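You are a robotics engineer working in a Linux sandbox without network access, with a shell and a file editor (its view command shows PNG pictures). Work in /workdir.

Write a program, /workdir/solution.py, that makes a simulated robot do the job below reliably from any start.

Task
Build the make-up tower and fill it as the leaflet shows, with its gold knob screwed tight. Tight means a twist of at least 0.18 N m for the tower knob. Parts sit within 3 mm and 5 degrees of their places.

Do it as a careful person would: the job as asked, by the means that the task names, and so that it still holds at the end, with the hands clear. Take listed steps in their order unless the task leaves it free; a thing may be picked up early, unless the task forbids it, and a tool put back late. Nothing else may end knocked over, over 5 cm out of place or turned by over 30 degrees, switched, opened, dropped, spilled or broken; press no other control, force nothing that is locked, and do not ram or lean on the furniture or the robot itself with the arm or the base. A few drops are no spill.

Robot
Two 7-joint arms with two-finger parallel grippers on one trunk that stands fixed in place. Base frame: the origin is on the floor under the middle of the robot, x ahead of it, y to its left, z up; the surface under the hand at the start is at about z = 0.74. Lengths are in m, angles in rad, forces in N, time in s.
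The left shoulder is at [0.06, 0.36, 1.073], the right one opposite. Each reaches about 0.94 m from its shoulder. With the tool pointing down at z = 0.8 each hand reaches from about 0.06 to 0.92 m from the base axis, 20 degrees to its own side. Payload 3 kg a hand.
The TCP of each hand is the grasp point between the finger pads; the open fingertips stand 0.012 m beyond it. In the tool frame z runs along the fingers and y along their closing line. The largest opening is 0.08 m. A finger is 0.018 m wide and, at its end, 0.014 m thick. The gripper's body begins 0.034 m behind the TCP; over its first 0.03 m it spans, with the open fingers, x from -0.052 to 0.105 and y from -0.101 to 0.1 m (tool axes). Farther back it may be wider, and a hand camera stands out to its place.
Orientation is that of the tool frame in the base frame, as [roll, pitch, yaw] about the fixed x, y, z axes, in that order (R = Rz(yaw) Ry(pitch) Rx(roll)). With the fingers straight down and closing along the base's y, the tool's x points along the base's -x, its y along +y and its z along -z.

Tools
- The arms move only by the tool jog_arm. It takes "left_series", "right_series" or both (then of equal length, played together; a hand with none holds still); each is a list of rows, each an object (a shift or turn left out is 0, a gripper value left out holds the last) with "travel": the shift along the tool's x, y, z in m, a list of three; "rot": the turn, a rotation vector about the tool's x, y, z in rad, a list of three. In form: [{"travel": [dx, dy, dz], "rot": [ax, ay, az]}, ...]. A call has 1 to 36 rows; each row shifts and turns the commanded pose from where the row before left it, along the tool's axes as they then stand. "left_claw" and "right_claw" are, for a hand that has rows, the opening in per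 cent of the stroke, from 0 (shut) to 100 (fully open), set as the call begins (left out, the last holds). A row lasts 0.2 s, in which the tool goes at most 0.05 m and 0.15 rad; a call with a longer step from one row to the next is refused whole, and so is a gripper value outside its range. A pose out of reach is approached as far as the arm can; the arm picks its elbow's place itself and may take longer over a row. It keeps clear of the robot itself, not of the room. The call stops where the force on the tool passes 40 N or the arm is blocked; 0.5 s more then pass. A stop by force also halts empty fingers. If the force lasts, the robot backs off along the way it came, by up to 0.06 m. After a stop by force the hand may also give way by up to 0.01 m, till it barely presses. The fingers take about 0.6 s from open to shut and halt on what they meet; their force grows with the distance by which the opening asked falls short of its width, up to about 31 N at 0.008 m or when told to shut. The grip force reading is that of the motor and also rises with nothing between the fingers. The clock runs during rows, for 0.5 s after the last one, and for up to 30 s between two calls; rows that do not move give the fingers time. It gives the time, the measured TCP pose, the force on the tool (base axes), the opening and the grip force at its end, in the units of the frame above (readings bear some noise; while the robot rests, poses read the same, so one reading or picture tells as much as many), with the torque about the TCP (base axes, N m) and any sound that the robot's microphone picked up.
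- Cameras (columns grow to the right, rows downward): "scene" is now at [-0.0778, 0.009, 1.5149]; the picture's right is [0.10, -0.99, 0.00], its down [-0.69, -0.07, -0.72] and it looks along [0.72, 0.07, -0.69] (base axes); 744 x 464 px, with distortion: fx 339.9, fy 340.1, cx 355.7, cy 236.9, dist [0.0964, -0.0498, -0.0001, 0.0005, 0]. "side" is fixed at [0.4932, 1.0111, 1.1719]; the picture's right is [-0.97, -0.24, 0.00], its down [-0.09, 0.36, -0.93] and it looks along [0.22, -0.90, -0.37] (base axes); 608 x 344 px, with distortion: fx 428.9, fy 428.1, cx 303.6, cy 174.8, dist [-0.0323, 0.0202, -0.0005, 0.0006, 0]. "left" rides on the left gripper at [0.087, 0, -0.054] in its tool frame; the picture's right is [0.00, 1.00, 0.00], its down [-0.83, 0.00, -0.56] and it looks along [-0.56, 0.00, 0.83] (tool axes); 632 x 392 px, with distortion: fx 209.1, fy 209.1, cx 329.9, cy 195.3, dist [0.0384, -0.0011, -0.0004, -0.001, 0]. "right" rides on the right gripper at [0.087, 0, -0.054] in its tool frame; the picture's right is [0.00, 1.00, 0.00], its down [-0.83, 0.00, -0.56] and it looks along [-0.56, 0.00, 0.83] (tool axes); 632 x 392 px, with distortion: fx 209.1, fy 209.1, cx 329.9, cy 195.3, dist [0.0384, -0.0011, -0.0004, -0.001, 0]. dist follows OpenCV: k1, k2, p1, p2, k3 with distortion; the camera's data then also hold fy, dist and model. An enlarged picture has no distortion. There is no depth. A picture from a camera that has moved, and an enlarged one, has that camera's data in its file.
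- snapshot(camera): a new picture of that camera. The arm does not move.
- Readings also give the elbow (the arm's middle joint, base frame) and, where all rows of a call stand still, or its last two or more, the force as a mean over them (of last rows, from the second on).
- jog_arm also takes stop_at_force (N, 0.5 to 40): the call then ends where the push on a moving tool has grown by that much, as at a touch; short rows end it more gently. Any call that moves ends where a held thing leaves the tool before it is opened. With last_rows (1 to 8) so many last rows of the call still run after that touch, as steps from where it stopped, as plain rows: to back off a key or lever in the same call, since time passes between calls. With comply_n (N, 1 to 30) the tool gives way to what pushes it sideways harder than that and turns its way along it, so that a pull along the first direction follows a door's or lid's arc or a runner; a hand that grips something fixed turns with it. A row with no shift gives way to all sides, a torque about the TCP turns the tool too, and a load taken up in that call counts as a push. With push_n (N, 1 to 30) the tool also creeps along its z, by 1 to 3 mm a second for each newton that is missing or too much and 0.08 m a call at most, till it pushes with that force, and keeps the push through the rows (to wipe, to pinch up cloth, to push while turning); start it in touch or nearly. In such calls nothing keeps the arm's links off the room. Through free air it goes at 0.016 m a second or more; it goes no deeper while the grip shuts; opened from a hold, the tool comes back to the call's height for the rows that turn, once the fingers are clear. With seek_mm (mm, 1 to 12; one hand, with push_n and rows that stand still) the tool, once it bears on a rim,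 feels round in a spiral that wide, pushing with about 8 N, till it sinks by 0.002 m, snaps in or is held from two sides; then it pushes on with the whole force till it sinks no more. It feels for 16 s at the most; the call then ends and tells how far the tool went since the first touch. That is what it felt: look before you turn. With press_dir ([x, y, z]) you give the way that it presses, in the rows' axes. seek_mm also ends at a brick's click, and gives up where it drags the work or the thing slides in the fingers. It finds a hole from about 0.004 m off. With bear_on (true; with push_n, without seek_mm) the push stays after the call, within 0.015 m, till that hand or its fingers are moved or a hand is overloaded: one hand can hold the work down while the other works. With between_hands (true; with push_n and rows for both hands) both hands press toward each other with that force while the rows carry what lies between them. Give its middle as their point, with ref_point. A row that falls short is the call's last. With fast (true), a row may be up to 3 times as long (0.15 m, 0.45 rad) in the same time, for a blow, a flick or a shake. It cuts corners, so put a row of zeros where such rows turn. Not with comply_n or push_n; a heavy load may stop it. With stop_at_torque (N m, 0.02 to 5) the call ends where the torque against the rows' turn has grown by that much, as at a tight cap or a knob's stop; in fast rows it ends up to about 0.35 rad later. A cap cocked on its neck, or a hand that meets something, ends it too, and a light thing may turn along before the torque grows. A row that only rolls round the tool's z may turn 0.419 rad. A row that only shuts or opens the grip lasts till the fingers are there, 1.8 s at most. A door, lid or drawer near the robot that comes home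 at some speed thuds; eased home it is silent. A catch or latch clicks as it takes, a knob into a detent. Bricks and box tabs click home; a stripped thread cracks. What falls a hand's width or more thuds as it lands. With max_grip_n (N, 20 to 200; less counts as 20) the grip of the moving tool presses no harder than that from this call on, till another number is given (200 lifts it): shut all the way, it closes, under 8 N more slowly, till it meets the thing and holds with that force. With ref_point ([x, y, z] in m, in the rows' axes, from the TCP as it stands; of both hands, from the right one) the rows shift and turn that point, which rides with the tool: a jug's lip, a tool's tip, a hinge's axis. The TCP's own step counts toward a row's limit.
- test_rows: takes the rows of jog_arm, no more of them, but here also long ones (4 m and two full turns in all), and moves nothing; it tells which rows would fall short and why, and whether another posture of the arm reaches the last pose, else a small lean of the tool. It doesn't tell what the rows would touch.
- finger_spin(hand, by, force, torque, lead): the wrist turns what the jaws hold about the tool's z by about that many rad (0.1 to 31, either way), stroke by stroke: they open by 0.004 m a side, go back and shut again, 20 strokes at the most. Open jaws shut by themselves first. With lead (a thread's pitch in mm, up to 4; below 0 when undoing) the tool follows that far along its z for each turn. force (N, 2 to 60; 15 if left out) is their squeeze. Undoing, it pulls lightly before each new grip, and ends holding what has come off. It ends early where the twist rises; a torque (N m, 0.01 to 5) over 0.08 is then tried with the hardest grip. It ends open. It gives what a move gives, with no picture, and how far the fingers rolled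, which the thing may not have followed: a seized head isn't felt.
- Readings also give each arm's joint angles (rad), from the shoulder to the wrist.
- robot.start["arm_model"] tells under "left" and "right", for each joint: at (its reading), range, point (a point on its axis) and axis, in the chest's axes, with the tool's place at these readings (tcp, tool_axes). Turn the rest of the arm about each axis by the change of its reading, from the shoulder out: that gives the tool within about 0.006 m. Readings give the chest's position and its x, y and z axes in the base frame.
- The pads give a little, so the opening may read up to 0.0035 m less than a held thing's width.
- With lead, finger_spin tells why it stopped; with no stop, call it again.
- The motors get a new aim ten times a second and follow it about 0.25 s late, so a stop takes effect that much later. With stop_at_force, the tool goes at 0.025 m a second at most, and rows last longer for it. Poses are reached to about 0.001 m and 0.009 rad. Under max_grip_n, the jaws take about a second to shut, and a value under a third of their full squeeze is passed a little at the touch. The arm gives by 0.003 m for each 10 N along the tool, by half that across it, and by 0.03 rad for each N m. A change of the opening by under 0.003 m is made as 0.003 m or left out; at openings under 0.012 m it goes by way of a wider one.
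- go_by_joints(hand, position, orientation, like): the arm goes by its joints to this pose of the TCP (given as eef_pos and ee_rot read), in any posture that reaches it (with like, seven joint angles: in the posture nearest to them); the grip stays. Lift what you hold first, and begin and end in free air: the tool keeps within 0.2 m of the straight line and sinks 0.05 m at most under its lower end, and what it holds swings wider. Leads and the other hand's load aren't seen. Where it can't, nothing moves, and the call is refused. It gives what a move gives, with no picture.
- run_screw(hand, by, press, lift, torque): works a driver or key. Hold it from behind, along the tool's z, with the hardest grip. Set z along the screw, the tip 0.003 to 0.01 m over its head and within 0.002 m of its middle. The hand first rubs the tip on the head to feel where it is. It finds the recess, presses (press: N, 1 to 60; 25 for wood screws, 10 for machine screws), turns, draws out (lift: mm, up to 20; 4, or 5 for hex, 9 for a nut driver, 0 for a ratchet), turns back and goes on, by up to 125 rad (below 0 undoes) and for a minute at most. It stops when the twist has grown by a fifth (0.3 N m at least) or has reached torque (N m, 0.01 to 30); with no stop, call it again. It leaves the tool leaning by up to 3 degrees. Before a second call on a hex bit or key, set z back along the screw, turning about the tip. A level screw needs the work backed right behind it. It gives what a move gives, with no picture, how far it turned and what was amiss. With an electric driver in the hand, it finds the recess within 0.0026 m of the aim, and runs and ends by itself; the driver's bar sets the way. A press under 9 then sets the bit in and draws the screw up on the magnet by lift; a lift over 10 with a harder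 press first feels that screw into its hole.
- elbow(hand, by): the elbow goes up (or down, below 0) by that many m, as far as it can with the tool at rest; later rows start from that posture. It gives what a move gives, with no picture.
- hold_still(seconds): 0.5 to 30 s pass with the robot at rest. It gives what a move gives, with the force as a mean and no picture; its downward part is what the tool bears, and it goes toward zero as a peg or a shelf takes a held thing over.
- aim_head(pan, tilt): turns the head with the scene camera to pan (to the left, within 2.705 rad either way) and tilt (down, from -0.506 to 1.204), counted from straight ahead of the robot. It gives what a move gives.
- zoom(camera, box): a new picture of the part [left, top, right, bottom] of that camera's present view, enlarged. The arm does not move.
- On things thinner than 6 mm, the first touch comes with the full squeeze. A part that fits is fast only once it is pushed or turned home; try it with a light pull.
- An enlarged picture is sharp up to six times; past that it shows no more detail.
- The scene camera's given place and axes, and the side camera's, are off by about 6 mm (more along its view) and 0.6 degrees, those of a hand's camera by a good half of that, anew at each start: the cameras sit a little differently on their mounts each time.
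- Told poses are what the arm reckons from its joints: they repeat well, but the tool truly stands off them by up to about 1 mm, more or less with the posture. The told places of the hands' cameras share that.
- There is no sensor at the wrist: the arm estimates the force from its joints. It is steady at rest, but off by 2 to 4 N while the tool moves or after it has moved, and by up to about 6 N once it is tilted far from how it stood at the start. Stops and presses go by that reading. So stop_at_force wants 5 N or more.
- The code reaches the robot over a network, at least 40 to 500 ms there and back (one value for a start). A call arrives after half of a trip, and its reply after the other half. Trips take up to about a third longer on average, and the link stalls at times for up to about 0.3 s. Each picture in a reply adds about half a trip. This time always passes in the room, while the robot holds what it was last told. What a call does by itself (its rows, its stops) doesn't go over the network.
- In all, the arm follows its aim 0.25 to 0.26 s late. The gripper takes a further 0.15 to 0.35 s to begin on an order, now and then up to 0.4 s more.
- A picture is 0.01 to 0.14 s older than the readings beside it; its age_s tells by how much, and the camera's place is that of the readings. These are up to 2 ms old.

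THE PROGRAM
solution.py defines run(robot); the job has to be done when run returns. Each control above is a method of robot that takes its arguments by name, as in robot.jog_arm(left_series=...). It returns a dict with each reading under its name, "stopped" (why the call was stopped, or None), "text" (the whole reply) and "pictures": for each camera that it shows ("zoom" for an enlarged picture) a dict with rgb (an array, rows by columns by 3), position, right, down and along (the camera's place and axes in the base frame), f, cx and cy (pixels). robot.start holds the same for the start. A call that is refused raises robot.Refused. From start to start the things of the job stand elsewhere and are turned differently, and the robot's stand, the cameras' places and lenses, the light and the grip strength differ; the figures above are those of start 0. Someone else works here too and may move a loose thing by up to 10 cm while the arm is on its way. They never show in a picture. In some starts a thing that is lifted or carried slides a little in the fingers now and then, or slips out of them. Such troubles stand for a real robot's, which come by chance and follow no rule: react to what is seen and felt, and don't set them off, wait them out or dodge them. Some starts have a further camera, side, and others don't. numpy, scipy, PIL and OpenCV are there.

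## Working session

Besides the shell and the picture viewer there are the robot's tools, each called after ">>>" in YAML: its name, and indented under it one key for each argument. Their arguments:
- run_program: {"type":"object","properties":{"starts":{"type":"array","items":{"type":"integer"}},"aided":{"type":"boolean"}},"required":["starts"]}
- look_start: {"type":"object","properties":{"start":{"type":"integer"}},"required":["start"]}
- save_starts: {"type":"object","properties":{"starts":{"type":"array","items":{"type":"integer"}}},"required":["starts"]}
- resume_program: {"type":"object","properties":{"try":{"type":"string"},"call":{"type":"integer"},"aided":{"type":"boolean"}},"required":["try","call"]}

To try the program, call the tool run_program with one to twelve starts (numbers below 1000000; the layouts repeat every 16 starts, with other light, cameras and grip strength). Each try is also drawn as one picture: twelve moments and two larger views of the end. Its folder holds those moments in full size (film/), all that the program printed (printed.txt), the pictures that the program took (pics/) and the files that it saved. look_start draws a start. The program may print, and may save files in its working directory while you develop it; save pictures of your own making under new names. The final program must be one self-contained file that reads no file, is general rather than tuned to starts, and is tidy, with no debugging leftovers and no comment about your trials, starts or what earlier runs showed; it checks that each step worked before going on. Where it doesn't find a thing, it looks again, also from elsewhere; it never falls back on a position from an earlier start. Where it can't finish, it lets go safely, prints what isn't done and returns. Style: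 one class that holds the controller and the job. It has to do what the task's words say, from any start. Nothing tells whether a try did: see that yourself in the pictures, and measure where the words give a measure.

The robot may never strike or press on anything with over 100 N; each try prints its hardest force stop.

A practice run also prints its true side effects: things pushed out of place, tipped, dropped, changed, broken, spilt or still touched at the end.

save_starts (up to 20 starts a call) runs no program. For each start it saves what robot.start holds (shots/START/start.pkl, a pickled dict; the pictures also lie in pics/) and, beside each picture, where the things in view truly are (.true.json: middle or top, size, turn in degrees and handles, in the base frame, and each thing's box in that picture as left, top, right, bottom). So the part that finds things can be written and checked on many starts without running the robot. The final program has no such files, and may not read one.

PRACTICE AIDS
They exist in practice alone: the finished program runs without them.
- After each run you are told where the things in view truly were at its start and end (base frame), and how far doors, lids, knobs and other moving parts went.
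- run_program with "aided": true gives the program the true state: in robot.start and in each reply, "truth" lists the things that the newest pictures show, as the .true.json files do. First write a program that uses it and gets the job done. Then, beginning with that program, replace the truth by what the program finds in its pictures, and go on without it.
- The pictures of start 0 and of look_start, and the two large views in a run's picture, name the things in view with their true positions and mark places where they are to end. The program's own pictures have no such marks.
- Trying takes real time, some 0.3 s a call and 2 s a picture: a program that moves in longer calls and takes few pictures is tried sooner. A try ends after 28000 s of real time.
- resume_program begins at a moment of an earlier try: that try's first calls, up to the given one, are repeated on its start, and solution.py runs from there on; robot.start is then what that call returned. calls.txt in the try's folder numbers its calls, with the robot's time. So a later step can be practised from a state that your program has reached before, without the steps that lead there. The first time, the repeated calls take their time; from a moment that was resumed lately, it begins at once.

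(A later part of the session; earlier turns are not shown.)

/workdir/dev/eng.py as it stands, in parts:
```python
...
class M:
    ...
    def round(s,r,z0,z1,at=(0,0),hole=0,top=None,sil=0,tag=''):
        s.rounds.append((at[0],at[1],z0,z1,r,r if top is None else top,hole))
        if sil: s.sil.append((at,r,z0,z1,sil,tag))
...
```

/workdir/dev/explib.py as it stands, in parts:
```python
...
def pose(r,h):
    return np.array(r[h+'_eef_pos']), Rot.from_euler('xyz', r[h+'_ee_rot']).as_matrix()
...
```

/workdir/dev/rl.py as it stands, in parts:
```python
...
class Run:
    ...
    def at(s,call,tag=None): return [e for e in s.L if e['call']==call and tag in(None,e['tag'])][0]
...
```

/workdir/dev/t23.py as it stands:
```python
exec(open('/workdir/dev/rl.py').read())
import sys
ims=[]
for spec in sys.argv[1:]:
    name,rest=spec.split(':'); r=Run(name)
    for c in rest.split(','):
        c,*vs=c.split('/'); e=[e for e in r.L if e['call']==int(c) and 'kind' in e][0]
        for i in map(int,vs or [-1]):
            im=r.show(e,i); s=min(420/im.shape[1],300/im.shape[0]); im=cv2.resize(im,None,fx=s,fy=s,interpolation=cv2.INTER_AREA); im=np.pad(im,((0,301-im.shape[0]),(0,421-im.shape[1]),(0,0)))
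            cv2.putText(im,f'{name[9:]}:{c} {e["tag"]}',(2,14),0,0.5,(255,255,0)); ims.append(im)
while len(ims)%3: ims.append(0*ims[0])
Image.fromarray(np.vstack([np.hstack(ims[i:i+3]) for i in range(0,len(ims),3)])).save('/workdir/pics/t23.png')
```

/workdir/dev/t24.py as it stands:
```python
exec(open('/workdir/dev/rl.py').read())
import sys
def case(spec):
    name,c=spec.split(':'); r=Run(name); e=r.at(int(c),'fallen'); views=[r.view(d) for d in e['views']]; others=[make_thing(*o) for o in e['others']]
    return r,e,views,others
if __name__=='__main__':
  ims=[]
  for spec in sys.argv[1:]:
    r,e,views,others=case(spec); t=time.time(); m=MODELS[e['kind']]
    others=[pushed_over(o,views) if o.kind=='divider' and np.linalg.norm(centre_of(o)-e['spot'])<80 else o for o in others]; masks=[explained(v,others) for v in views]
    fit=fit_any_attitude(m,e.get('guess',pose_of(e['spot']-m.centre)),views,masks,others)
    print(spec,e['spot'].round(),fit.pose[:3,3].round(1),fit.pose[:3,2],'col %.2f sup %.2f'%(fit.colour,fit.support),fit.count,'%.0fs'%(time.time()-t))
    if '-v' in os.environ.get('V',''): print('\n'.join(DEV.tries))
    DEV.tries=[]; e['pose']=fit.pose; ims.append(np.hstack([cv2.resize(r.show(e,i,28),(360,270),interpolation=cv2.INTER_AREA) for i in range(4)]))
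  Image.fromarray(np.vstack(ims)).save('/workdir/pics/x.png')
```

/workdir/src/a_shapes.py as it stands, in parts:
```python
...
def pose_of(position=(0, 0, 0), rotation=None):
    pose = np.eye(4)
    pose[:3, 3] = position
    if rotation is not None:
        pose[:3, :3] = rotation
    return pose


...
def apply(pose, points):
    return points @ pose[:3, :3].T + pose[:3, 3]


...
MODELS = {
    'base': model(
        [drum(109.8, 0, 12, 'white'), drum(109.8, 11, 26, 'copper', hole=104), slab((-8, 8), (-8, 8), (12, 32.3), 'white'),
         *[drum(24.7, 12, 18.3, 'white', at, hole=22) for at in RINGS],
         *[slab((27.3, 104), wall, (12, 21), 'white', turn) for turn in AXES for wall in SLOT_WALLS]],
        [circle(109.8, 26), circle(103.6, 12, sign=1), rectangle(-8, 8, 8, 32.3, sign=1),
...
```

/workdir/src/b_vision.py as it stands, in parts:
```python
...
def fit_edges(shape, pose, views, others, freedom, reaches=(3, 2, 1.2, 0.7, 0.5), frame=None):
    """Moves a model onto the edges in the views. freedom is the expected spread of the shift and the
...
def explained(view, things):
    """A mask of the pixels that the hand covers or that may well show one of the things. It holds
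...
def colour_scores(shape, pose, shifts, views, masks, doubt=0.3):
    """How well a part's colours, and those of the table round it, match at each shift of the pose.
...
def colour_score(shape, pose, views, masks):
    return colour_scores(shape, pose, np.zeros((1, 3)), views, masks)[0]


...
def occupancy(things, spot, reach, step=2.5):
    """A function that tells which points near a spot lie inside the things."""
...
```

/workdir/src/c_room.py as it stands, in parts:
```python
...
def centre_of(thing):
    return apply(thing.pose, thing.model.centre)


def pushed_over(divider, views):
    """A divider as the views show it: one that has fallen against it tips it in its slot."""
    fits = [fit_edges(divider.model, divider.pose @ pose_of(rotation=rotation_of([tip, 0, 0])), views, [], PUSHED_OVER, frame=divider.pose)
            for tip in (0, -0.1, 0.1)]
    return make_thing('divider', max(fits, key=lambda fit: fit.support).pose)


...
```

>>> run_program:
  starts: [0,1,2,3]
  aided: true

```text
start 0: the program ran to its end; ended at 837 s after 440 calls; force stops 0; side effects: none; picture: runs/022_start0/film.png
truly, at the start (base frame, m): tower base middle [0.778, 0.111, 0.757], turned -89.0 degrees; cream pot middle [0.895, 0.514, 0.76], turned 74.0 degrees; divider middle [0.633, 0.514, 0.771], turned -2.0 degrees; cream pot middle [0.612, 0.227, 0.76], turned -6.0 degrees; divider middle [0.632, 0.479, 0.771], turned -2.0 degrees; cream pot middle [0.606, 0.093, 0.76], turned -17.0 degrees; divider middle [0.631, 0.444, 0.771], turned -2.0 degrees; cream pot middle [0.71, 0.329, 0.76], turned -41.0 degrees; divider middle [0.629, 0.409, 0.771], turned -2.0 degrees; tower column middle [0.656, -0.261, 0.784], turned -144.0 degrees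; large tier middle [0.855, 0.354, 0.791], turned -90.0 degrees; small tier middle [0.935, -0.248, 0.755], turned -4.0 degrees; serum bottle middle [0.835, -0.312, 0.767], turned -13.0 degrees; black lipstick middle [0.696, -0.347, 0.774], turned -21.0 degrees; serum bottle middle [0.682, -0.106, 0.767], turned 134.0 degrees; black lipstick middle [0.661, -0.045, 0.774], turned 106.0 degrees
truly, at the end (base frame, m): tower base middle [0.658, 0.057, 0.757], turned -90.0 degrees; cream pot middle [0.895, 0.514, 0.76], turned 74.0 degrees; divider middle [0.591, 0.057, 0.775], turned 0.0 degrees; cream pot middle [0.612, 0.227, 0.76], turned -6.0 degrees; divider middle [0.723, 0.057, 0.775], turned 0.0 degrees; cream pot middle [0.609, -0.398, 0.76], turned -17.0 degrees; divider middle [0.658, -0.009, 0.775], turned -90.0 degrees; cream pot middle [0.71, 0.329, 0.76], turned -41.0 degrees; divider middle [0.657, 0.123, 0.775], turned -90.0 degrees; tower column middle [0.656, -0.261, 0.784], turned -144.0 degrees; large tier middle [0.855, 0.354, 0.791], turned -90.0 degrees; small tier middle [0.935, -0.248, 0.755], turned -4.0 degrees; serum bottle middle [0.835, -0.312, 0.767], turned -13.0 degrees; black lipstick middle [0.696, -0.347, 0.774], turned -21.0 degrees; serum bottle middle [0.682, -0.106, 0.767], turned 134.0 degrees; black lipstick middle [0.663, -0.169, 0.774], turned 92.0 degrees
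Setback: the pot is not where it was.
Setback: the divider has slipped out of the fingers.
Setback: the divider has slipped out of the fingers.
Setback: the divider has slipped out of the fingers.
Setback: the divider has slipped out of the fingers.
Not done: 4 x pot not in place, 1 x column not in place, 1 x large tier not in place, 4 x bottle not in place, 1 x small tier not in place, 1 x knob not in place, 4 x lipstick not in place.

start 1: the program ran to its end; ended at 2746 s after 1246 calls; force stops 0; side effects: none; picture: runs/022_start1/film.png
truly, at the start (base frame, m): tower base middle [0.768, -0.069, 0.757], turned -82.0 degrees; cream pot middle [0.716, 0.444, 0.76], turned 173.0 degrees; divider middle [0.65, 0.369, 0.771], turned 1.0 degrees; cream pot middle [0.597, -0.025, 0.76], turned -159.0 degrees; divider middle [0.651, 0.334, 0.771], turned 1.0 degrees; cream pot middle [0.786, 0.105, 0.76], turned -99.0 degrees; divider middle [0.651, 0.299, 0.771], turned 1.0 degrees; cream pot middle [0.681, 0.144, 0.76], turned -35.0 degrees; divider middle [0.651, 0.264, 0.771], turned 1.0 degrees; tower column middle [0.72, -0.31, 0.784], turned -96.0 degrees; large tier middle [0.828, 0.237, 0.791], turned -89.0 degrees; small tier middle [0.698, -0.547, 0.755], turned 108.0 degrees; serum bottle middle [0.652, -0.382, 0.767], turned -75.0 degrees; black lipstick middle [0.612, -0.149, 0.774], turned 37.0 degrees; serum bottle middle [0.706, -0.375, 0.767], turned -108.0 degrees; black lipstick middle [0.807, -0.245, 0.774], turned -179.0 degrees
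truly, at the end (base frame, m): tower base middle [0.657, -0.012, 0.757], turned -90.0 degrees; cream pot middle [0.716, 0.444, 0.76], turned 173.0 degrees; divider middle [0.826, 0.497, 0.742], turned -135.0 degrees; cream pot middle [0.607, 0.177, 0.76], turned -144.0 degrees; divider middle [0.647, 0.335, 0.771], turned -2.0 degrees; cream pot middle [0.786, 0.105, 0.76], turned -99.0 degrees; divider middle [0.658, -0.078, 0.775], turned -90.0 degrees; cream pot middle [0.681, 0.144, 0.76], turned -35.0 degrees; divider middle [0.798, 0.398, 0.763], turned 44.0 degrees; tower column middle [0.72, -0.31, 0.784], turned -96.0 degrees; large tier middle [0.839, 0.235, 0.791], turned -89.0 degrees; small tier middle [0.698, -0.547, 0.755], turned 108.0 degrees; serum bottle middle [0.652, -0.382, 0.767], turned -75.0 degrees; black lipstick middle [0.612, -0.149, 0.774], turned 37.0 degrees; serum bottle middle [0.706, -0.375, 0.767], turned -108.0 degrees; black lipstick middle [0.807, -0.245, 0.774], turned -179.0 degrees
Setback: the base is not where it was.
Setback: the divider has slipped out of the fingers.
Setback: the left hand was stopped on its way down: stopped in row 12 (left hand): the force on the tool changed by as much as was asked; the commanded pose now lies on the row's line, as far along as the tool got.
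Setback: all these takes have brought no further part into the tower.
Setback: all these takes have brought no further part into the tower.
Setback: all these takes have brought no further part into the tower.
Setback: all these takes have brought no further part into the tower.
Setback: all these takes have brought no further part into the tower.
Setback: all these takes have brought no further part into the tower.
Setback: all these takes have brought no further part into the tower.
Setback: all these takes have brought no further part into the tower.
Setback: all these takes have brought no further part into the tower.
Setback: all these takes have brought no further part into the tower.
Not done: 4 x pot not in place, 3 x divider not in place, 1 x column not in place, 1 x large tier not in place, 4 x bottle not in place, 1 x small tier not in place, 1 x knob not in place, 4 x lipstick not in place.

start 2: the program ran to its end; ended at 5194 s after 1795 calls; force stops 0; side effects: mt fin0 on the floor; picture: runs/022_start2/film.png
truly, at the start (base frame, m): tower base middle [0.76, 0.053, 0.757], turned -78.0 degrees; cream pot middle [0.586, 0.017, 0.76], turned 168.0 degrees; divider middle [0.655, 0.51, 0.771], turned 15.0 degrees; cream pot middle [0.586, 0.16, 0.76], turned -4.0 degrees; divider middle [0.664, 0.476, 0.771], turned 15.0 degrees; cream pot middle [0.652, 0.307, 0.76], turned -98.0 degrees; divider middle [0.673, 0.442, 0.771], turned 15.0 degrees; cream pot middle [0.662, 0.234, 0.76], turned -74.0 degrees; divider middle [0.682, 0.408, 0.771], turned 15.0 degrees; tower column middle [0.783, -0.332, 0.784], turned -59.0 degrees; large tier middle [0.855, 0.305, 0.791], turned -93.0 degrees; small tier middle [0.903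, -0.192, 0.755], turned 82.0 degrees; serum bottle middle [0.656, -0.147, 0.767], turned 36.0 degrees; black lipstick middle [0.732, -0.312, 0.774], turned 25.0 degrees; serum bottle middle [0.783, -0.396, 0.767], turned 172.0 degrees; black lipstick middle [0.58, -0.077, 0.774], turned 152.0 degrees
truly, at the end (base frame, m): tower base middle [0.673, 0.033, 0.757], turned -90.0 degrees; cream pot middle [0.738, 0.217, 0.76], turned -178.0 degrees; divider middle [0.245, 0.44, 0.002], turned -26.0 degrees; cream pot middle [0.586, 0.16, 0.76], turned -4.0 degrees; divider middle [0.673, -0.034, 0.775], turned -90.0 degrees; cream pot middle [0.773, 0.156, 0.76], turned -145.0 degrees; divider middle [0.673, 0.098, 0.775], turned -90.0 degrees; cream pot middle [0.662, 0.234, 0.76], turned -74.0 degrees; divider middle [0.738, 0.033, 0.775], turned -180.0 degrees; tower column middle [0.783, -0.332, 0.784], turned -59.0 degrees; large tier middle [0.855, 0.305, 0.791], turned -93.0 degrees; small tier middle [0.903, -0.192, 0.755], turned 82.0 degrees; serum bottle middle [0.656, -0.147, 0.767], turned 36.0 degrees; black lipstick middle [0.732, -0.312, 0.774], turned 25.0 degrees; serum bottle middle [0.783, -0.396, 0.767], turned 172.0 degrees; black lipstick middle [0.58, -0.077, 0.774], turned 152.0 degrees
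Setback: the divider has slipped out of the fingers.
Setback: the divider has slipped out of the fingers.
Setback: there is no way to take the divider to its place.
Setback: a pot has been moved.
Setback: the divider has slipped out of the fingers.
Setback: the divider is not where it was.
Setback: no divider is to be seen.
Setback: no divider is to be seen.
Setback: no divider is to be seen.
Setback: no divider is to be seen.
Setback: no divider is to be seen.
Setback: no divider is to be seen.
Setback: no divider is to be seen.
Setback: no divider is to be seen.
Setback: no divider is to be seen.
Not done: 4 x pot not in place, 1 x divider not in place, 1 x column not in place, 1 x large tier not in place, 4 x bottle not in place, 1 x small tier not in place, 1 x knob not in place, 4 x lipstick not in place.

start 3: the program ran to its end; ended at 1477 s after 527 calls; force stops 0; side effects: none; picture: runs/022_start3/film.png
truly, at the start (base frame, m): tower base middle [0.778, -0.075, 0.757], turned -105.0 degrees; cream pot middle [0.777, 0.319, 0.76], turned -102.0 degrees; divider middle [0.676, 0.34, 0.771], turned 6.0 degrees; cream pot middle [0.6, 0.169, 0.76], turned -113.0 degrees; divider middle [0.68, 0.305, 0.771], turned 6.0 degrees; cream pot middle [0.585, 0.266, 0.76], turned -91.0 degrees; divider middle [0.683, 0.271, 0.771], turned 6.0 degrees; cream pot middle [0.677, 0.11, 0.76], turned -44.0 degrees; divider middle [0.686, 0.236, 0.771], turned 6.0 degrees; tower column middle [0.689, -0.501, 0.784], turned 34.0 degrees; large tier middle [0.846, 0.178, 0.791], turned -88.0 degrees; small tier middle [0.808, -0.331, 0.755], turned -177.0 degrees; serum bottle middle [0.683, -0.325, 0.767], turned 155.0 degrees; black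 lipstick middle [0.62, -0.409, 0.774], turned 161.0 degrees; serum bottle middle [0.615, -0.358, 0.767], turned -83.0 degrees; black lipstick middle [0.741, -0.426, 0.774], turned 40.0 degrees
truly, at the end (base frame, m): tower base middle [0.672, -0.008, 0.757], turned -90.0 degrees; cream pot middle [0.777, 0.319, 0.76], turned -102.0 degrees; divider middle [0.672, -0.073, 0.775], turned 90.0 degrees; cream pot middle [0.6, 0.169, 0.76], turned -113.0 degrees; divider middle [0.679, 0.289, 0.771], turned 0.0 degrees; cream pot middle [0.585, 0.266, 0.76], turned -91.0 degrees; divider middle [0.683, 0.267, 0.771], turned 6.0 degrees; cream pot middle [0.697, 0.157, 0.76], turned -45.0 degrees; divider middle [0.673, 0.058, 0.775], turned -90.0 degrees; tower column middle [0.689, -0.501, 0.784], turned 34.0 degrees; large tier middle [0.846, 0.178, 0.791], turned -88.0 degrees; small tier middle [0.808, -0.331, 0.755], turned -177.0 degrees; serum bottle middle [0.683, -0.325, 0.767], turned 155.0 degrees; black lipstick middle [0.62, -0.409, 0.774], turned 161.0 degrees; serum bottle middle [0.615, -0.358, 0.767], turned -83.0 degrees; black lipstick middle [0.741, -0.426, 0.774], turned 40.0 degrees
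Setback: the divider has slipped out of the fingers.
Setback: the divider is not where it was.
Setback: the divider has slipped out of the fingers.
Setback: there is no way to take the divider to its place.
Setback: there is no way to take the divider to its place.
Setback: there is no way to take the divider to its place.
Setback: there is no way to take the divider to its place.
Setback: there is no way to take the divider to its place.
Setback: there is no way to take the divider to its place.
Setback: there is no way to take the divider to its place.
Setback: there is no way to take the divider to its place.
Setback: there is no way to take the divider to its place.
Setback: there is no way to take the divider to its place.
Not done: 4 x pot not in place, 2 x divider not in place, 1 x column not in place, 1 x large tier not in place, 4 x bottle not in place, 1 x small tier not in place, 1 x knob not in place, 4 x lipstick not in place.
```

```bash
cd /workdir && python dev/dg.py 022
```

```text
start0  potL
  !52 the pot is not where it was [F76 pot 601,-5,740 z1.0 0.55/0.81] lipR. potR. basL. divL DROP@634,513,855
  !154 the divider has slipped out of the fingers [F179 div 633,514,748 z1.0 0.76/0.95] divL. divL DROP@631,386,854 !221 [F244 div 646,384,741 z1.0 0.80/0.85] divL. divL DROP@634,514,804 !286 [F309 div 634,514,748 z1.0 0.76/0.92] divL. divL DROP@628,444,855 !351 [F374 div 633,459,760 z-0.0 0.95/0.85] divL{1.6>0.0,1.0>0.6}. [F407 div 782,648,741 z1.0 0.90/0.94] divL.
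start1  potL. basR
  !75 the base is not where it was [F101 bas 708,-36,740 z1.0 0.79/0.92] basR. divL DROP@651,288,855
  !137 the divider has slipped out of the fingers [F194 div 717,227,762 z-0.0 0.84/0.24] [F206 div 650,266,749 z1.0 0.62/0.74] [F218 div 650,299,749 z1.0 0.49/0.80] [F230 div 696,252,770 z0.4 0.54/0.39] divL{0.2>0.0,0.1>0.1}. [F262 div 798,398,741 z1.0 0.87/0.91] divL{0.2>0.0,0.0>0.2}
  !276 the left hand was stopped on its way down: stopped [F327 div 712,222,751 z-0.0 0.91/0.59]. [F352 div 788,497,741 z1.0 0.87/0.92] divL. divL{1.6>1.6,0.0>0.0}(3.2) [F413 div 806,487,743 z-0.0 0.95/0.72] divL{1.6>1.6,0.0>0.0}. [F445 div 808,488,743 z-0.0 0.95/0.72] divL{1.6>1.6,0.0>0.0}. [F477 div 814,482,742 z-0.0 0.95/0.70] divL{1.6>1.6,0.0>0.0}. [F509 div 803,483,743 z-0.0 0.95/0.76] divL{1.6>1.6,0.1>0.0}(-3.5) [F541 div 802,482,743 z-0.0 0.95/0.72] divL{1.6>1.6,0.2>0.0}(-7.3) [F573 div 809,497,743 z-0.0 0.95/0.75] divL{1.6>1.6,0.3>0.0}(-10.0) [F606 div 814,513,742 z-0.0 0.95/0.77] divL{1.6>1.6,0.1>0.0}(-3.7) [F638 div 810,497,743 z-0.0 0.95/0.75] divL{1.6>1.6,0.2>0.0}(-7.1) [F672 div 819,498,743 z-0.0 0.95/0.77] divL{1.6>1.6,0.0>0.0}. [F704 div 819,497,742 z-0.0 0.95/0.74] divL{1.6>1.6,0.3>0.0}(-10.1) [F737 div 817,506,743 z-0.0 0.95/0.79] divL{1.6>1.6,0.3>0.0}(-10.0) [F770 div 817,506,743 z-0.0 0.95/0.77] divL{1.6>1.6,0.7>0.0}<SLID@784>(-12.0) [F804 div 814,483,743 z-0.0 0.95/0.77] divL{1.6>1.6,0.2>0.0}(-6.3) [F836 div 808,506,742 z-0.0 0.95/0.80] divL{1.6>1.6,0.4>0.0}(-10.4) [F872 div 818,506,743 z-0.0 0.95/0.81] divL{1.6>1.6,0.1>0.0}(-3.4) [F904 div 818,505,742 z-0.0 0.95/0.78] divL{1.6>1.9,0.0>0.3}(-8.3) [F936 div 817,489,743 z-0.0 0.95/0.69] divL{1.6>1.6,0.0>0.0}<SLID@949>. [F968 div 818,489,743 z-0.0 0.95/0.75] divL{1.6>1.6,0.4>0.4}. [F1001 div 817,490,743 z-0.0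 0.95/0.66] divL{1.6>1.6,0.3>0.0}(-9.4) [F1036 div 817,506,742 z-0.0 0.95/0.78] divL{1.6>1.6,0.1>0.0}(-4.1) [F1070 div 817,506,743 z-0.0 0.95/0.81] divL{1.6>1.9,0.0>0.3}(-8.4) [F1103 div 857,506,743 z-0.0 0.95/0.77] divL{1.6>1.6,0.4>0.4}. [F1135 div 859,506,743 z-0.0 0.95/0.79] divL{1.6>1.6,0.6>0.0}(-11.4) [F1170 div 813,483,743 z-0.0 0.95/0.74] divL{1.6>1.6,0.0>0.0}. [F1202 div 842,482,742 z-0.0 0.95/0.67] divL{1.6>1.6,0.4>0.0}
  !1202 all these takes have brought no further part into  divL{1.6>1.6,0.4>0.0} !1212 divL{1.6>1.6,0.4>0.0} !1216 divL{1.6>1.6,0.4>0.0} !1220 divL{1.6>1.6,0.4>0.0} !1224 divL{1.6>1.6,0.4>0.0} !1228 divL{1.6>1.6,0.4>0.0} !1232 divL{1.6>1.6,0.4>0.0} !1236 divL{1.6>1.6,0.4>0.0} !1240 divL{1.6>1.6,0.4>0.0} !1244
start2  potL. basL. divL DROP@659,412,855
  !121 the divider has slipped out of the fingers [F174 div 684,401,748 z1.0 0.50/0.76] divL. divL DROP@673,379,855 !216 [F270 div 696,352,743 z0.0 0.95/0.69] [F282 div 716,347,784 z-0.5 0.42/0.23] [F294 div 679,409,754 z1.0 0.40/0.40] [F306 div 683,399,793 z-1.0 0.39/0.71]
  !306 there is no way to take the divider to its place [F358 div 721,316,744 z0.1 0.85/0.37] [F373 div 669,-20,761 z0.0 0.09/0.26] [F387 div 583,140,791 z-0.7 -0.39/0.32] potL. divL{1.6>1.6,0.4>0.4}
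  !411 a pot has been moved [F465 div 696,351,742 z0.0 0.95/0.73] [F480 div 668,-23,763 z0.0 0.17/0.28] divL{2.9>1.9,1.0>0.1}(-2.7) [F515 div 772,464,742 z0.0 0.95/0.82] divL{1.6>1.6,0.0>0.0}. [F547 div 773,614,742 z-0.0 0.95/0.85] divL{1.6>1.6,0.0>0.0}. [F579 div 808,462,743 z-0.0 0.95/0.75] divL{1.6>1.6,0.0>0.0}. [F611 div 768,572,743 z-0.0 0.95/0.88] divL{1.6>0.0,0.5>1.1}(1.2) [F645 div 827,472,741 z1.0 0.90/0.96] divL{1.6>1.6,0.0>0.0}. [F677 div 778,572,742 z-0.0 0.95/0.83] divL{1.6>1.6,0.3>0.0}(-2.7) [F709 div 738,614,743 z-0.0 0.95/0.89] divL{1.6>1.6,0.0>0.0}. [F741 div 737,612,743 z-0.0 0.95/0.85] divL{1.6>1.6,0.0>0.0}. [F774 div 783,590,743 z-0.0 0.95/0.80] divL{1.6>0.0,0.5>1.1}. [F807 div 763,557,741 z1.0 0.79/0.91] divL. divL DROP@827,471,820
  !848 the divider has slipped out of the fingers [F902 div 846,452,741 z1.0 0.89/0.86] [F917 div 653,-23,761 z0.0 0.00/0.39] [F931 div 847,452,741 z1.0 0.63/0.51] divL~0.2. divL~0.2
  !967 the divider is not where it was [F1021 div 729,40,779 z0.7 -0.18/0.39] [F1033 div 716,44,803 z-0.6 -0.28/0.36] [F1045 div 725,85,759 z0.1 0.18/0.33] [F1057 div 739,37,804 z-1.0 -0.05/0.52]
  !1057 no divider is to be seen [F1108 div 738,39,775 z0.9 -0.29/0.40] [F1121 div 736,35,763 z1.0 -0.16/0.49] [F1135 div 729,13,760 z-0.1 0.19/0.31] [F1147 div 736,18,780 z0.8 -0.37/0.32] !1147 [F1199 div 736,33,760 z1.0 -0.17/0.42] [F1211 div 722,41,783 z0.6 -0.22/0.43] [F1225 div 703,18,754 z0.1 0.19/0.25] [F1237 div 707,23,756 z-0.0 0.00/0.28] !1237 [F1291 div 740,28,753 z1.0 0.00/0.65] [F1303 div 760,38,804 z-0.6 -0.19/0.48] [F1317 div 749,24,762 z-0.0 0.24/0.20] [F1329 div 666,-34,753 z1.0 -0.03/0.76] !1329 [F1380 div 749,27,788 z-0.7 -0.19/0.54] [F1392 div 730,40,781 z0.8 -0.22/0.36] [F1404 div 684,60,760 z0.1 0.19/0.43] [F1418 div 738,29,752 z1.0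 -0.01/0.66] !1418 [F1471 pot 585,160,741 z1.0 0.78/0.89] [F1484 div 748,40,793 z0.0 -0.32/0.49] [F1497 div 730,42,782 z0.6 -0.27/0.34] [F1511 div 704,29,761 z0.1 0.09/0.31] [F1523 div 739,23,812 z-1.0 -0.31/0.32] !1523 [F1574 div 751,38,788 z0.2 -0.25/0.50] [F1586 div 754,40,811 z-0.6 -0.34/0.50] [F1600 div 706,-13,722 z1.0 -0.05/0.47] [F1612 div 760,26,757 z-0.0 -0.23/0.36] !1612 [F1664 div 734,28,757 z1.0 -0.12/0.49] [F1676 div 763,37,794 z-0.3 -0.25/0.44] [F1690 div 745,22,787 z0.2 -0.37/0.33] [F1702 div 721,2,763 z-0.0 0.19/0.33] !1702 [F1755 div 747,29,787 z-0.7 -0.13/0.45] [F1767 div 738,29,754 z1.0 0.00/0.77] [F1779 div 761,62,758 z0.1 0.10/0.28] [F1793 div 684,-34,759 z0.0 0.21/0.27] !1793
start3  potL. botR. basR. divL DROP@677,292,855
  !124 the divider has slipped out of the fingers [F179 div 676,301,762 z0.1 0.78/0.59] divL{1.4>1.6,0.1>0.0}
  !186 the divider is not where it was [F241 div 676,302,765 z0.1 0.79/0.50] divL{1.4>1.9,0.2>0.2}(4.9) [F274 div 698,488,743 z-0.0 0.95/0.73] divL{1.6>0.0,0.5>1.1}. [F306 div 693,498,741 z1.0 0.77/0.83] divL. divL DROP@680,290,855
  !347 the divider has slipped out of the fingers [F371 div 679,288,749 z1.0 0.75/0.91] divL.
  !400 there is no way to take the divider to its place !410 !414 !418 !432 !449 !456 !460 [F509 div 679,289,749 z1.0 0.78/0.79] !509 !526
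```

```bash
cd /workdir && grep "NOTE fallen\|PICK div" runs/022_start1/log.txt | sed -n 1,16p | cut -c1-220; echo; grep "NOTE fallen\|PICK div\|DROP\|SETBACK\|survey" runs/022_start2/log.txt | sed -n 1,32p | sed 's/lar[0-9].*rac/rac/; s/col[0-9].*missing/missing/' | cut -c1-200
```

```text
[101 188] NOTE fallen base [707. -36. 751.] -> [708.1 -35.8 740.1] axis [-0. -0.  1.] col 0.79 sup 0.92 2538
[122 227 real 263] PICK divider left [650. 368. 748.] -> [657. -78. 752.] h 24 y leans 0.00 0.00 tools 0.00 0.00 cost 2.83 tilt 0.00 yaws 0.01 -1.57
[194 447] NOTE fallen divider [718. 247. 757.] -> [717.4 227.4 761.7] axis [-0.04  1.   -0.04] col 0.84 sup 0.24 319
[206 477] NOTE fallen divider [658. 260. 768.] -> [650.5 265.8 749.4] axis [ 0.   -0.22  0.97] col 0.62 sup 0.74 364
[218 506] NOTE fallen divider [628. 306. 783.] -> [650.2 299.  749.2] axis [0.01 0.21 0.98] col 0.49 sup 0.80 368
[230 535] NOTE fallen divider [682. 307. 748.] -> [695.6 252.1 770.2] axis [0.77 0.49 0.4 ] col 0.54 sup 0.39 334
[230 535 real 743] PICK divider left [651. 266. 749.] -> [798. 398. 740.] h 26 x leans 0.22 0.00 tools 0.10 0.12 cost 0.22 tilt 0.12 yaws -1.57 -0.79
[262 595] NOTE fallen divider [798. 398. 763.] -> [797.6 398.2 740.8] axis [-0.    0.01  1.  ] col 0.87 sup 0.91 382
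[262 595 real 811] PICK divider left [650. 299. 749.] -> [678. 268. 740.] h 26 x leans 0.21 0.00 tools 0.01 0.21 cost 0.34 tilt 0.21 yaws -1.57 -1.18
[327 824] NOTE fallen divider [707. 242. 756.] -> [711.5 221.7 751.4] axis [ 0.24  0.97 -0.03] col 0.91 sup 0.59 347
[352 880] NOTE fallen divider [788. 497. 763.] -> [787.5 496.8 740.7] axis [-0.    0.01  1.  ] col 0.87 sup 0.92 382
[352 880 real 1407] PICK divider left [788. 497. 740.] -> [657. -78. 752.] h 24 y leans 0.00 0.00 tools 0.00 0.00 cost 0.01 tilt 0.00 yaws -0.39 -1.57
[380 932 real 1463] PICK divider left [711. 222. 751.] -> [808. 489. 746.] h 22.70 z leans 1.61 1.57 tools 0.03 0.00 cost 26.85 tilt 1.57 yaws -0.25 1.18
[413 984] NOTE fallen divider [787. 497. 749.] -> [806.5 487.4 742.9] axis [-0.93  0.38 -0.02] col 0.95 sup 0.72 377
[413 984 real 1527] PICK divider left [806. 487. 743.] -> [808. 489. 742.] h 22.70 z leans 1.59 1.57 tools 0.02 0.00 cost 27.31 tilt 1.57 yaws -1.96 -1.96
[445 1044] NOTE fallen divider [788. 497. 743.] -> [807.9 488.5 742.7] axis [-0.92  0.39 -0.01] col 0.95 sup 0.72 377

[45 68] survey bas80/94 (67/47) rac40/95 (41/94) div[0.28 0.24 0.04 0.16] missing {'divider': 1}
[55 100] survey bas85/93 (85/92) rac40/95 (39/95) div[0.28 0.24 0.03 0.16] missing {'divider': 1}
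[65 154] survey bas78/93 (78/92) rac48/84 (46/84) div[0.79 0.54 0.55 0.57] missing {}
[108 250 real 342] PICK divider left [655. 509. 750.] -> [673. -33. 752.] h 24 y leans 0.00 0.00 tools 0.00 0.00 cost 2.84 tilt 0.00 yaws 0.26 -1.57
[120 269] NOTE DROP divider [659. 412. 855.]
[121 271] SETBACK the divider has slipped out of the fingers
[131 280] survey tower 0.92 0.94 0.7 rac44/85 (41/86) div[-0.31  0.22  0.11 -0.64] (div-23/75) missing {'divider': 2}
[141 314] survey tower 0.92 0.94 0.4 rac48/96 (48/96) div[-0.31  0.22  0.11 -0.64] (div-11/52) missing {'divider': 2}
[151 368] survey tower 0.93 0.94 0.4 rac49/88 (49/89) div[ 0.2   0.4   0.54 -0.76] missing {'divider': 1}
[161 413] survey tower 0.93 0.94 0.4 rac61/79 (61/78) div[ 0.34  0.55  0.6  -0.77] missing {'divider': 1}
[174 462] NOTE fallen divider [669. 396. 785.] -> [683.6 400.7 748.4] axis [-0.   -0.03  1.  ] col 0.50 sup 0.76 278
[174 462 real 694] PICK divider left [664. 476. 748.] -> [673. -33. 752.] h 24 y leans 0.00 0.00 tools 0.00 0.00 cost 2.85 tilt 0.00 yaws 0.26 -1.57
[202 514 real 737] PICK divider left [673. 442. 748.] -> [672.  99. 752.] h 24 y leans 0.00 0.00 tools 0.00 0.00 cost 2.88 tilt 0.00 yaws 0.26 -1.57
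[215 533] NOTE DROP divider [673. 379. 855.]
[216 535] SETBACK the divider has slipped out of the fingers
[226 544] survey tower 0.91 0.92 0.6 rac51/74 (41/62) div[-0.33 -0.54 -0.63 -0.64] div31/83 missing {'divider': 2}
[236 580] survey tower 0.89 0.89 0.5 rac49/65 (41/62) div[-0.06 -0.38 -0.63 -0.67] (div66/40) missing {'divider': 3}
[246 634] survey tower 0.88 0.87 0.3 rac47/73 (45/71) div[ 0.41 -0.84 -0.88 -0.84] (div44/26) missing {'divider': 2, 'pot': 1}
[256 679] survey tower 0.87 0.87 0.4 rac61/68 (65/62) div[ 0.43 -0.83 -0.86 -0.88] (div40/34) missing {'divider': 2}
[270 730] NOTE fallen divider [718. 338. 750.] -> [695.6 351.5 742.7] axis [ 0.56 -0.83  0.01] col 0.95 sup 0.69 384
[282 761] NOTE fallen divider [675. 337. 807.] -> [716.5 346.7 784.2] axis [-0.84 -0.14 -0.52] col 0.42 sup 0.23 332
[294 791] NOTE fallen divider [671. 404. 753.] -> [679.1 409.4 754.3] axis [ 0.16 -0.2   0.97] col 0.40 sup 0.40 356
[306 822] NOTE fallen divider [682. 418. 821.] -> [683.4 399.3 792.8] axis [-0.03  0.22 -0.97] col 0.39 sup 0.71 314
[306 822] SETBACK there is no way to take the divider to its place
[313 843] survey tower 0.92 0.92 0.2 rac52/83 (51/80) div[-0.32 -0.4  -0.62 -0.62] missing {'divider': 1}
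[323 877] survey tower 0.89 0.90 0.1 rac67/100 (67/100) div[-0.33 -0.5  -0.6  -0.63] missing {'divider': 1}
[333 931] survey tower 0.90 0.90 0.1 rac45/89 (44/89) div[-0.52 -0.81 -0.88 -0.85] missing {'divider': 1, 'pot': 1}
[344 978] survey tower 0.88 0.90 0.2 rac56/78 (51/69) div[-0.47 -0.83 -0.89 -0.86] missing {'divider': 1}
[358 1028] NOTE fallen divider [693. 302. 747.] -> [721.4 315.7 743.9] axis [-0.54  0.83  0.13] col 0.85 sup 0.37 302
[373 1065] NOTE fallen divider [652. -48. 750.] -> [668.7 -20.3 761.4] axis [-0.23 -0.97  0.03] col 0.09 sup 0.26 333
[387 1099] NOTE fallen divider [598. 148. 778.] -> [582.8 140.  790.8] axis [ 0.7   0.01 -0.71] col -0.39 sup 0.32 331
[408 1147 real 1578] PICK divider left [696. 352. 743.] -> [808. 483. 742.] h 8 x leans 1.56 1.57 tools 0.40 0.41 cost 29.93 tilt 1.16 yaws -0.97 -2.36
```

```bash
cd /workdir && python dev/t23.py 022_start2:174/0/2/3,306/0/2/3,931/0/2/3 022_start1:194/0/2/3 && echo ok
```

```text
ok
```

View /workdir/pics/t23.png

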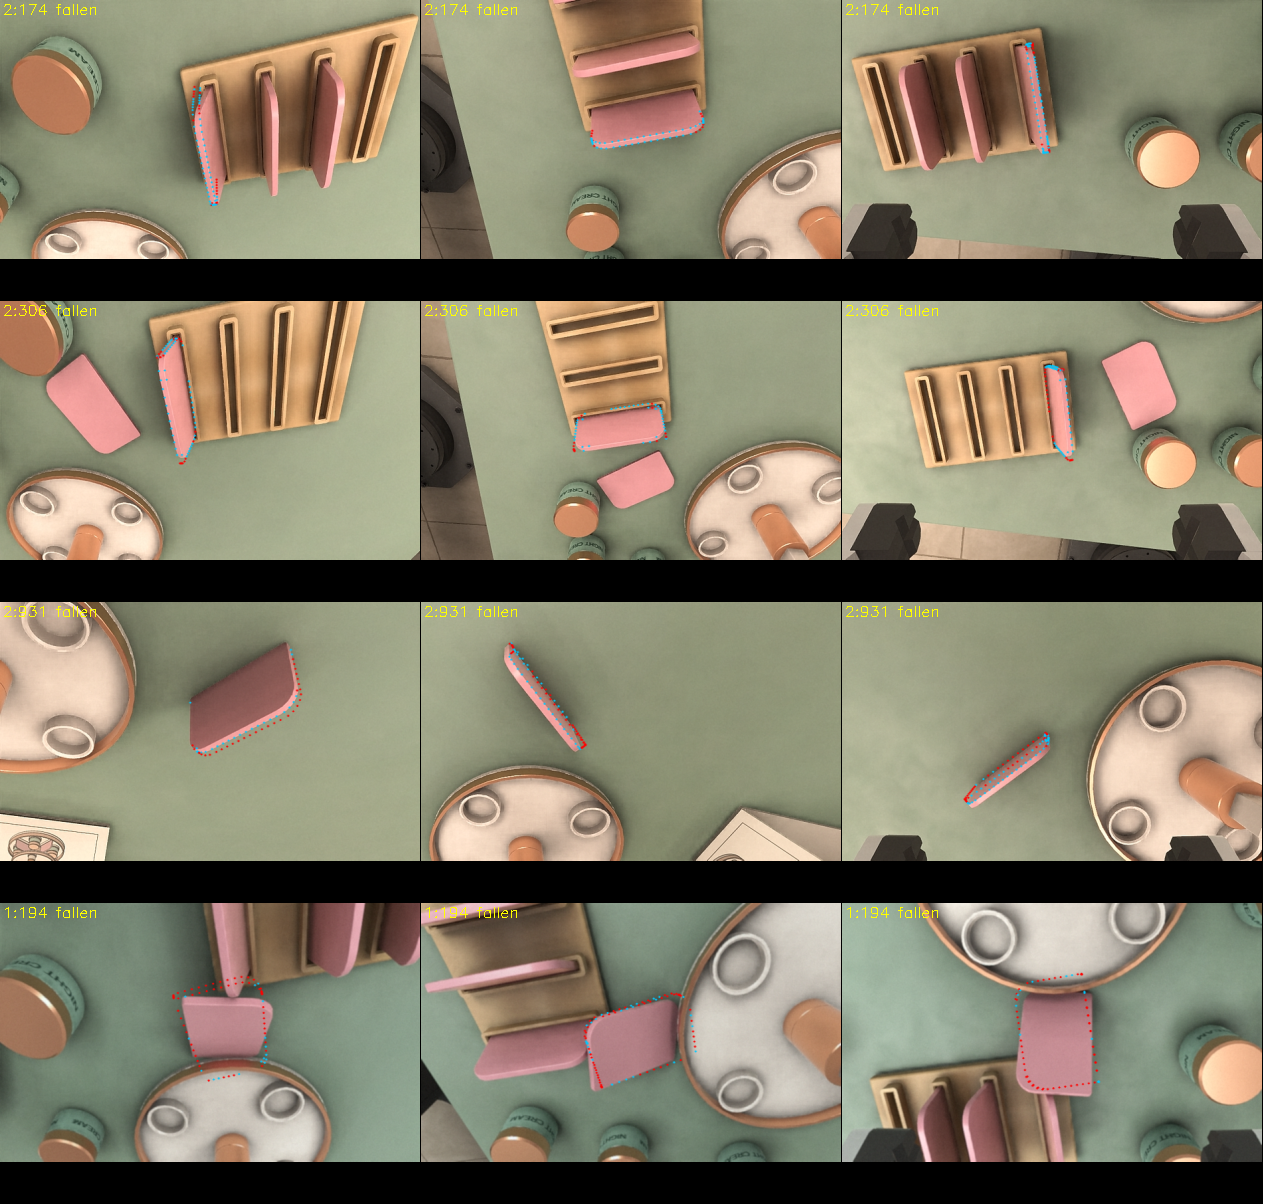

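```bash
cd /workdir && cat > /tmp/d1.py <<'E'
__name__='x'
exec(open('/workdir/dev/t24.py').read())
def terms(m,pose,views,masks,others):
    occ=occupancy(others,apply(pose,m.centre),m.radius+70)
    return 'tot %.3f occ %.2f col %.2f sup %.2f'%(colour_scores(m,pose,np.zeros((1,3)),views,masks,30)[0],occ(apply(pose,m.skin[::2,:3])).mean(),colour_score(m,pose,views,masks),fit_edges(m,pose,views,others,(1,1,1,.02,.02,.02),(1.2,.7,.5)).support)
m=MODELS['divider']
for spec,good in (('022_start1:194',('022_start1',327)),('022_start2:306',None),('022_start2:931',None)):
    r,e,views,others=case(spec)
    o2=[pushed_over(o,views) if o.kind=='divider' and np.linalg.norm(centre_of(o)-e['spot'])<80 else o for o in others]; masks=[explained(v,o2) for v in views]
    print(spec,[(a.pose[:3,3].round(1),b.pose[:3,3].round(1),b.pose[:3,2]) for a,b in zip(others,o2) if a is not b])
    print('  found',terms(m,e['pose'],views,masks,o2))
    if good: p=Run(good[0]).at(good[1],'fallen')['pose']; print('  good',terms(m,p,views,masks,o2))
    if '306' in spec: p=e['pose']@pose_of((0,0,45.4),np.diag([1,-1,-1.])); print('  flipped',terms(m,p,views,masks,o2))
    print([l for l in open(r.d+'/log.txt') if l.startswith('[%d '%e['call']) and 'tries' in l][0])
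E
python /tmp/d1.py
```

```text
022_start1:194 []
  found tot 0.127 occ 0.02 col 0.84 sup 0.25
  good tot 0.110 occ 0.05 col 0.70 sup 0.21
[194 447]    tries [718. 247. 757.] [0. 0. 1.] 0.32 0.25 | [707. 248. 755.] [ 0.07 -1.    0.02] 0.81 0.25 | [707. 248. 753.] [ 0.1  -0.99  0.04] 0.77 0.27 | [707. 248. 751.] [ 0.13 -0.98  0.15] 0.74 0.24 | [703. 247. 752.] [ 0.01 -0.98  0.21] 0.74 0.32 | [717. 249. 758.] [-0.13  0.98 -0.17] 0.84 0.24 | [704. 250. 753.] [ 0.21  0.97 -0.11] 0.65 0.27 | [707. 250. 760.] [-0.2   0.96 -0.19] 0.69 0.32 | [708. 249. 756.] [0.2  0.98 0.03] 0.74 0.26

022_start2:306 [(array([683.7, 399.9, 749. ]), array([683.7, 400.5, 748.1]), array([ 0.002, -0.02 ,  1.   ]))]
  found tot 0.012 occ 0.13 col 0.39 sup 0.67
  flipped tot 0.004 occ 0.18 col 0.10 sup 0.87
[306 822]    tries [682. 418. 821.] [0. 0. 1.] -0.60 0.26 | [683. 410. 783.] [0.15 0.   0.99] -0.00 0.38 | [681. 410. 783.] [-0.11  0.09 -0.99] 0.34 0.38 | [684. 410. 785.] [ 0.13 -0.06  0.99] 0.17 0.32 | [681. 408. 783.] [-0.24 -0.19  0.95] 0.13 0.34 | [681. 404. 778.] [-0.    0.2  -0.98] 0.39 0.71 | [681. 410. 781.] [ 0.11 -0.09  0.99] 0.15 0.39 | [682. 410. 785.] [-0.04  0.06 -1.  ] 0.07 0.34 | [681. 408. 784.] [ 0.24  0.19 -0.95] 0.20 0.34

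022_start2:931 [(array([846. , 452.2, 740. ]), array([845.9, 452. , 740.8]), array([-0.002,  0.001,  1.   ]))]
  found tot 0.018 occ 0.31 col 0.63 sup 0.61
[931 2388]    tries [878. 432. 771.] [0. 0. 1.] -0.72 0.07 | [852. 454. 763.] [-0.  0. -1.] 0.57 0.43 | [850. 454. 773.] [ 0.22 -0.28  0.94] 0.51 0.25 | [844. 442. 783.] [ 0.72 -0.16  0.67] 0.04 0.16 | [842. 440. 782.] [-0.47  0.42  0.78] -0.17 0.11 | [850. 456. 762.] [ 0. -0.  1.] 0.63 0.51 | [852. 454. 769.] [-0.22  0.18 -0.96] 0.31 0.36 | [842. 442. 782.] [-0.69  0.16 -0.71] -0.69 0.15 | [844. 446. 775.] [ 0.52 -0.53 -0.67] 0.05 0.21
```

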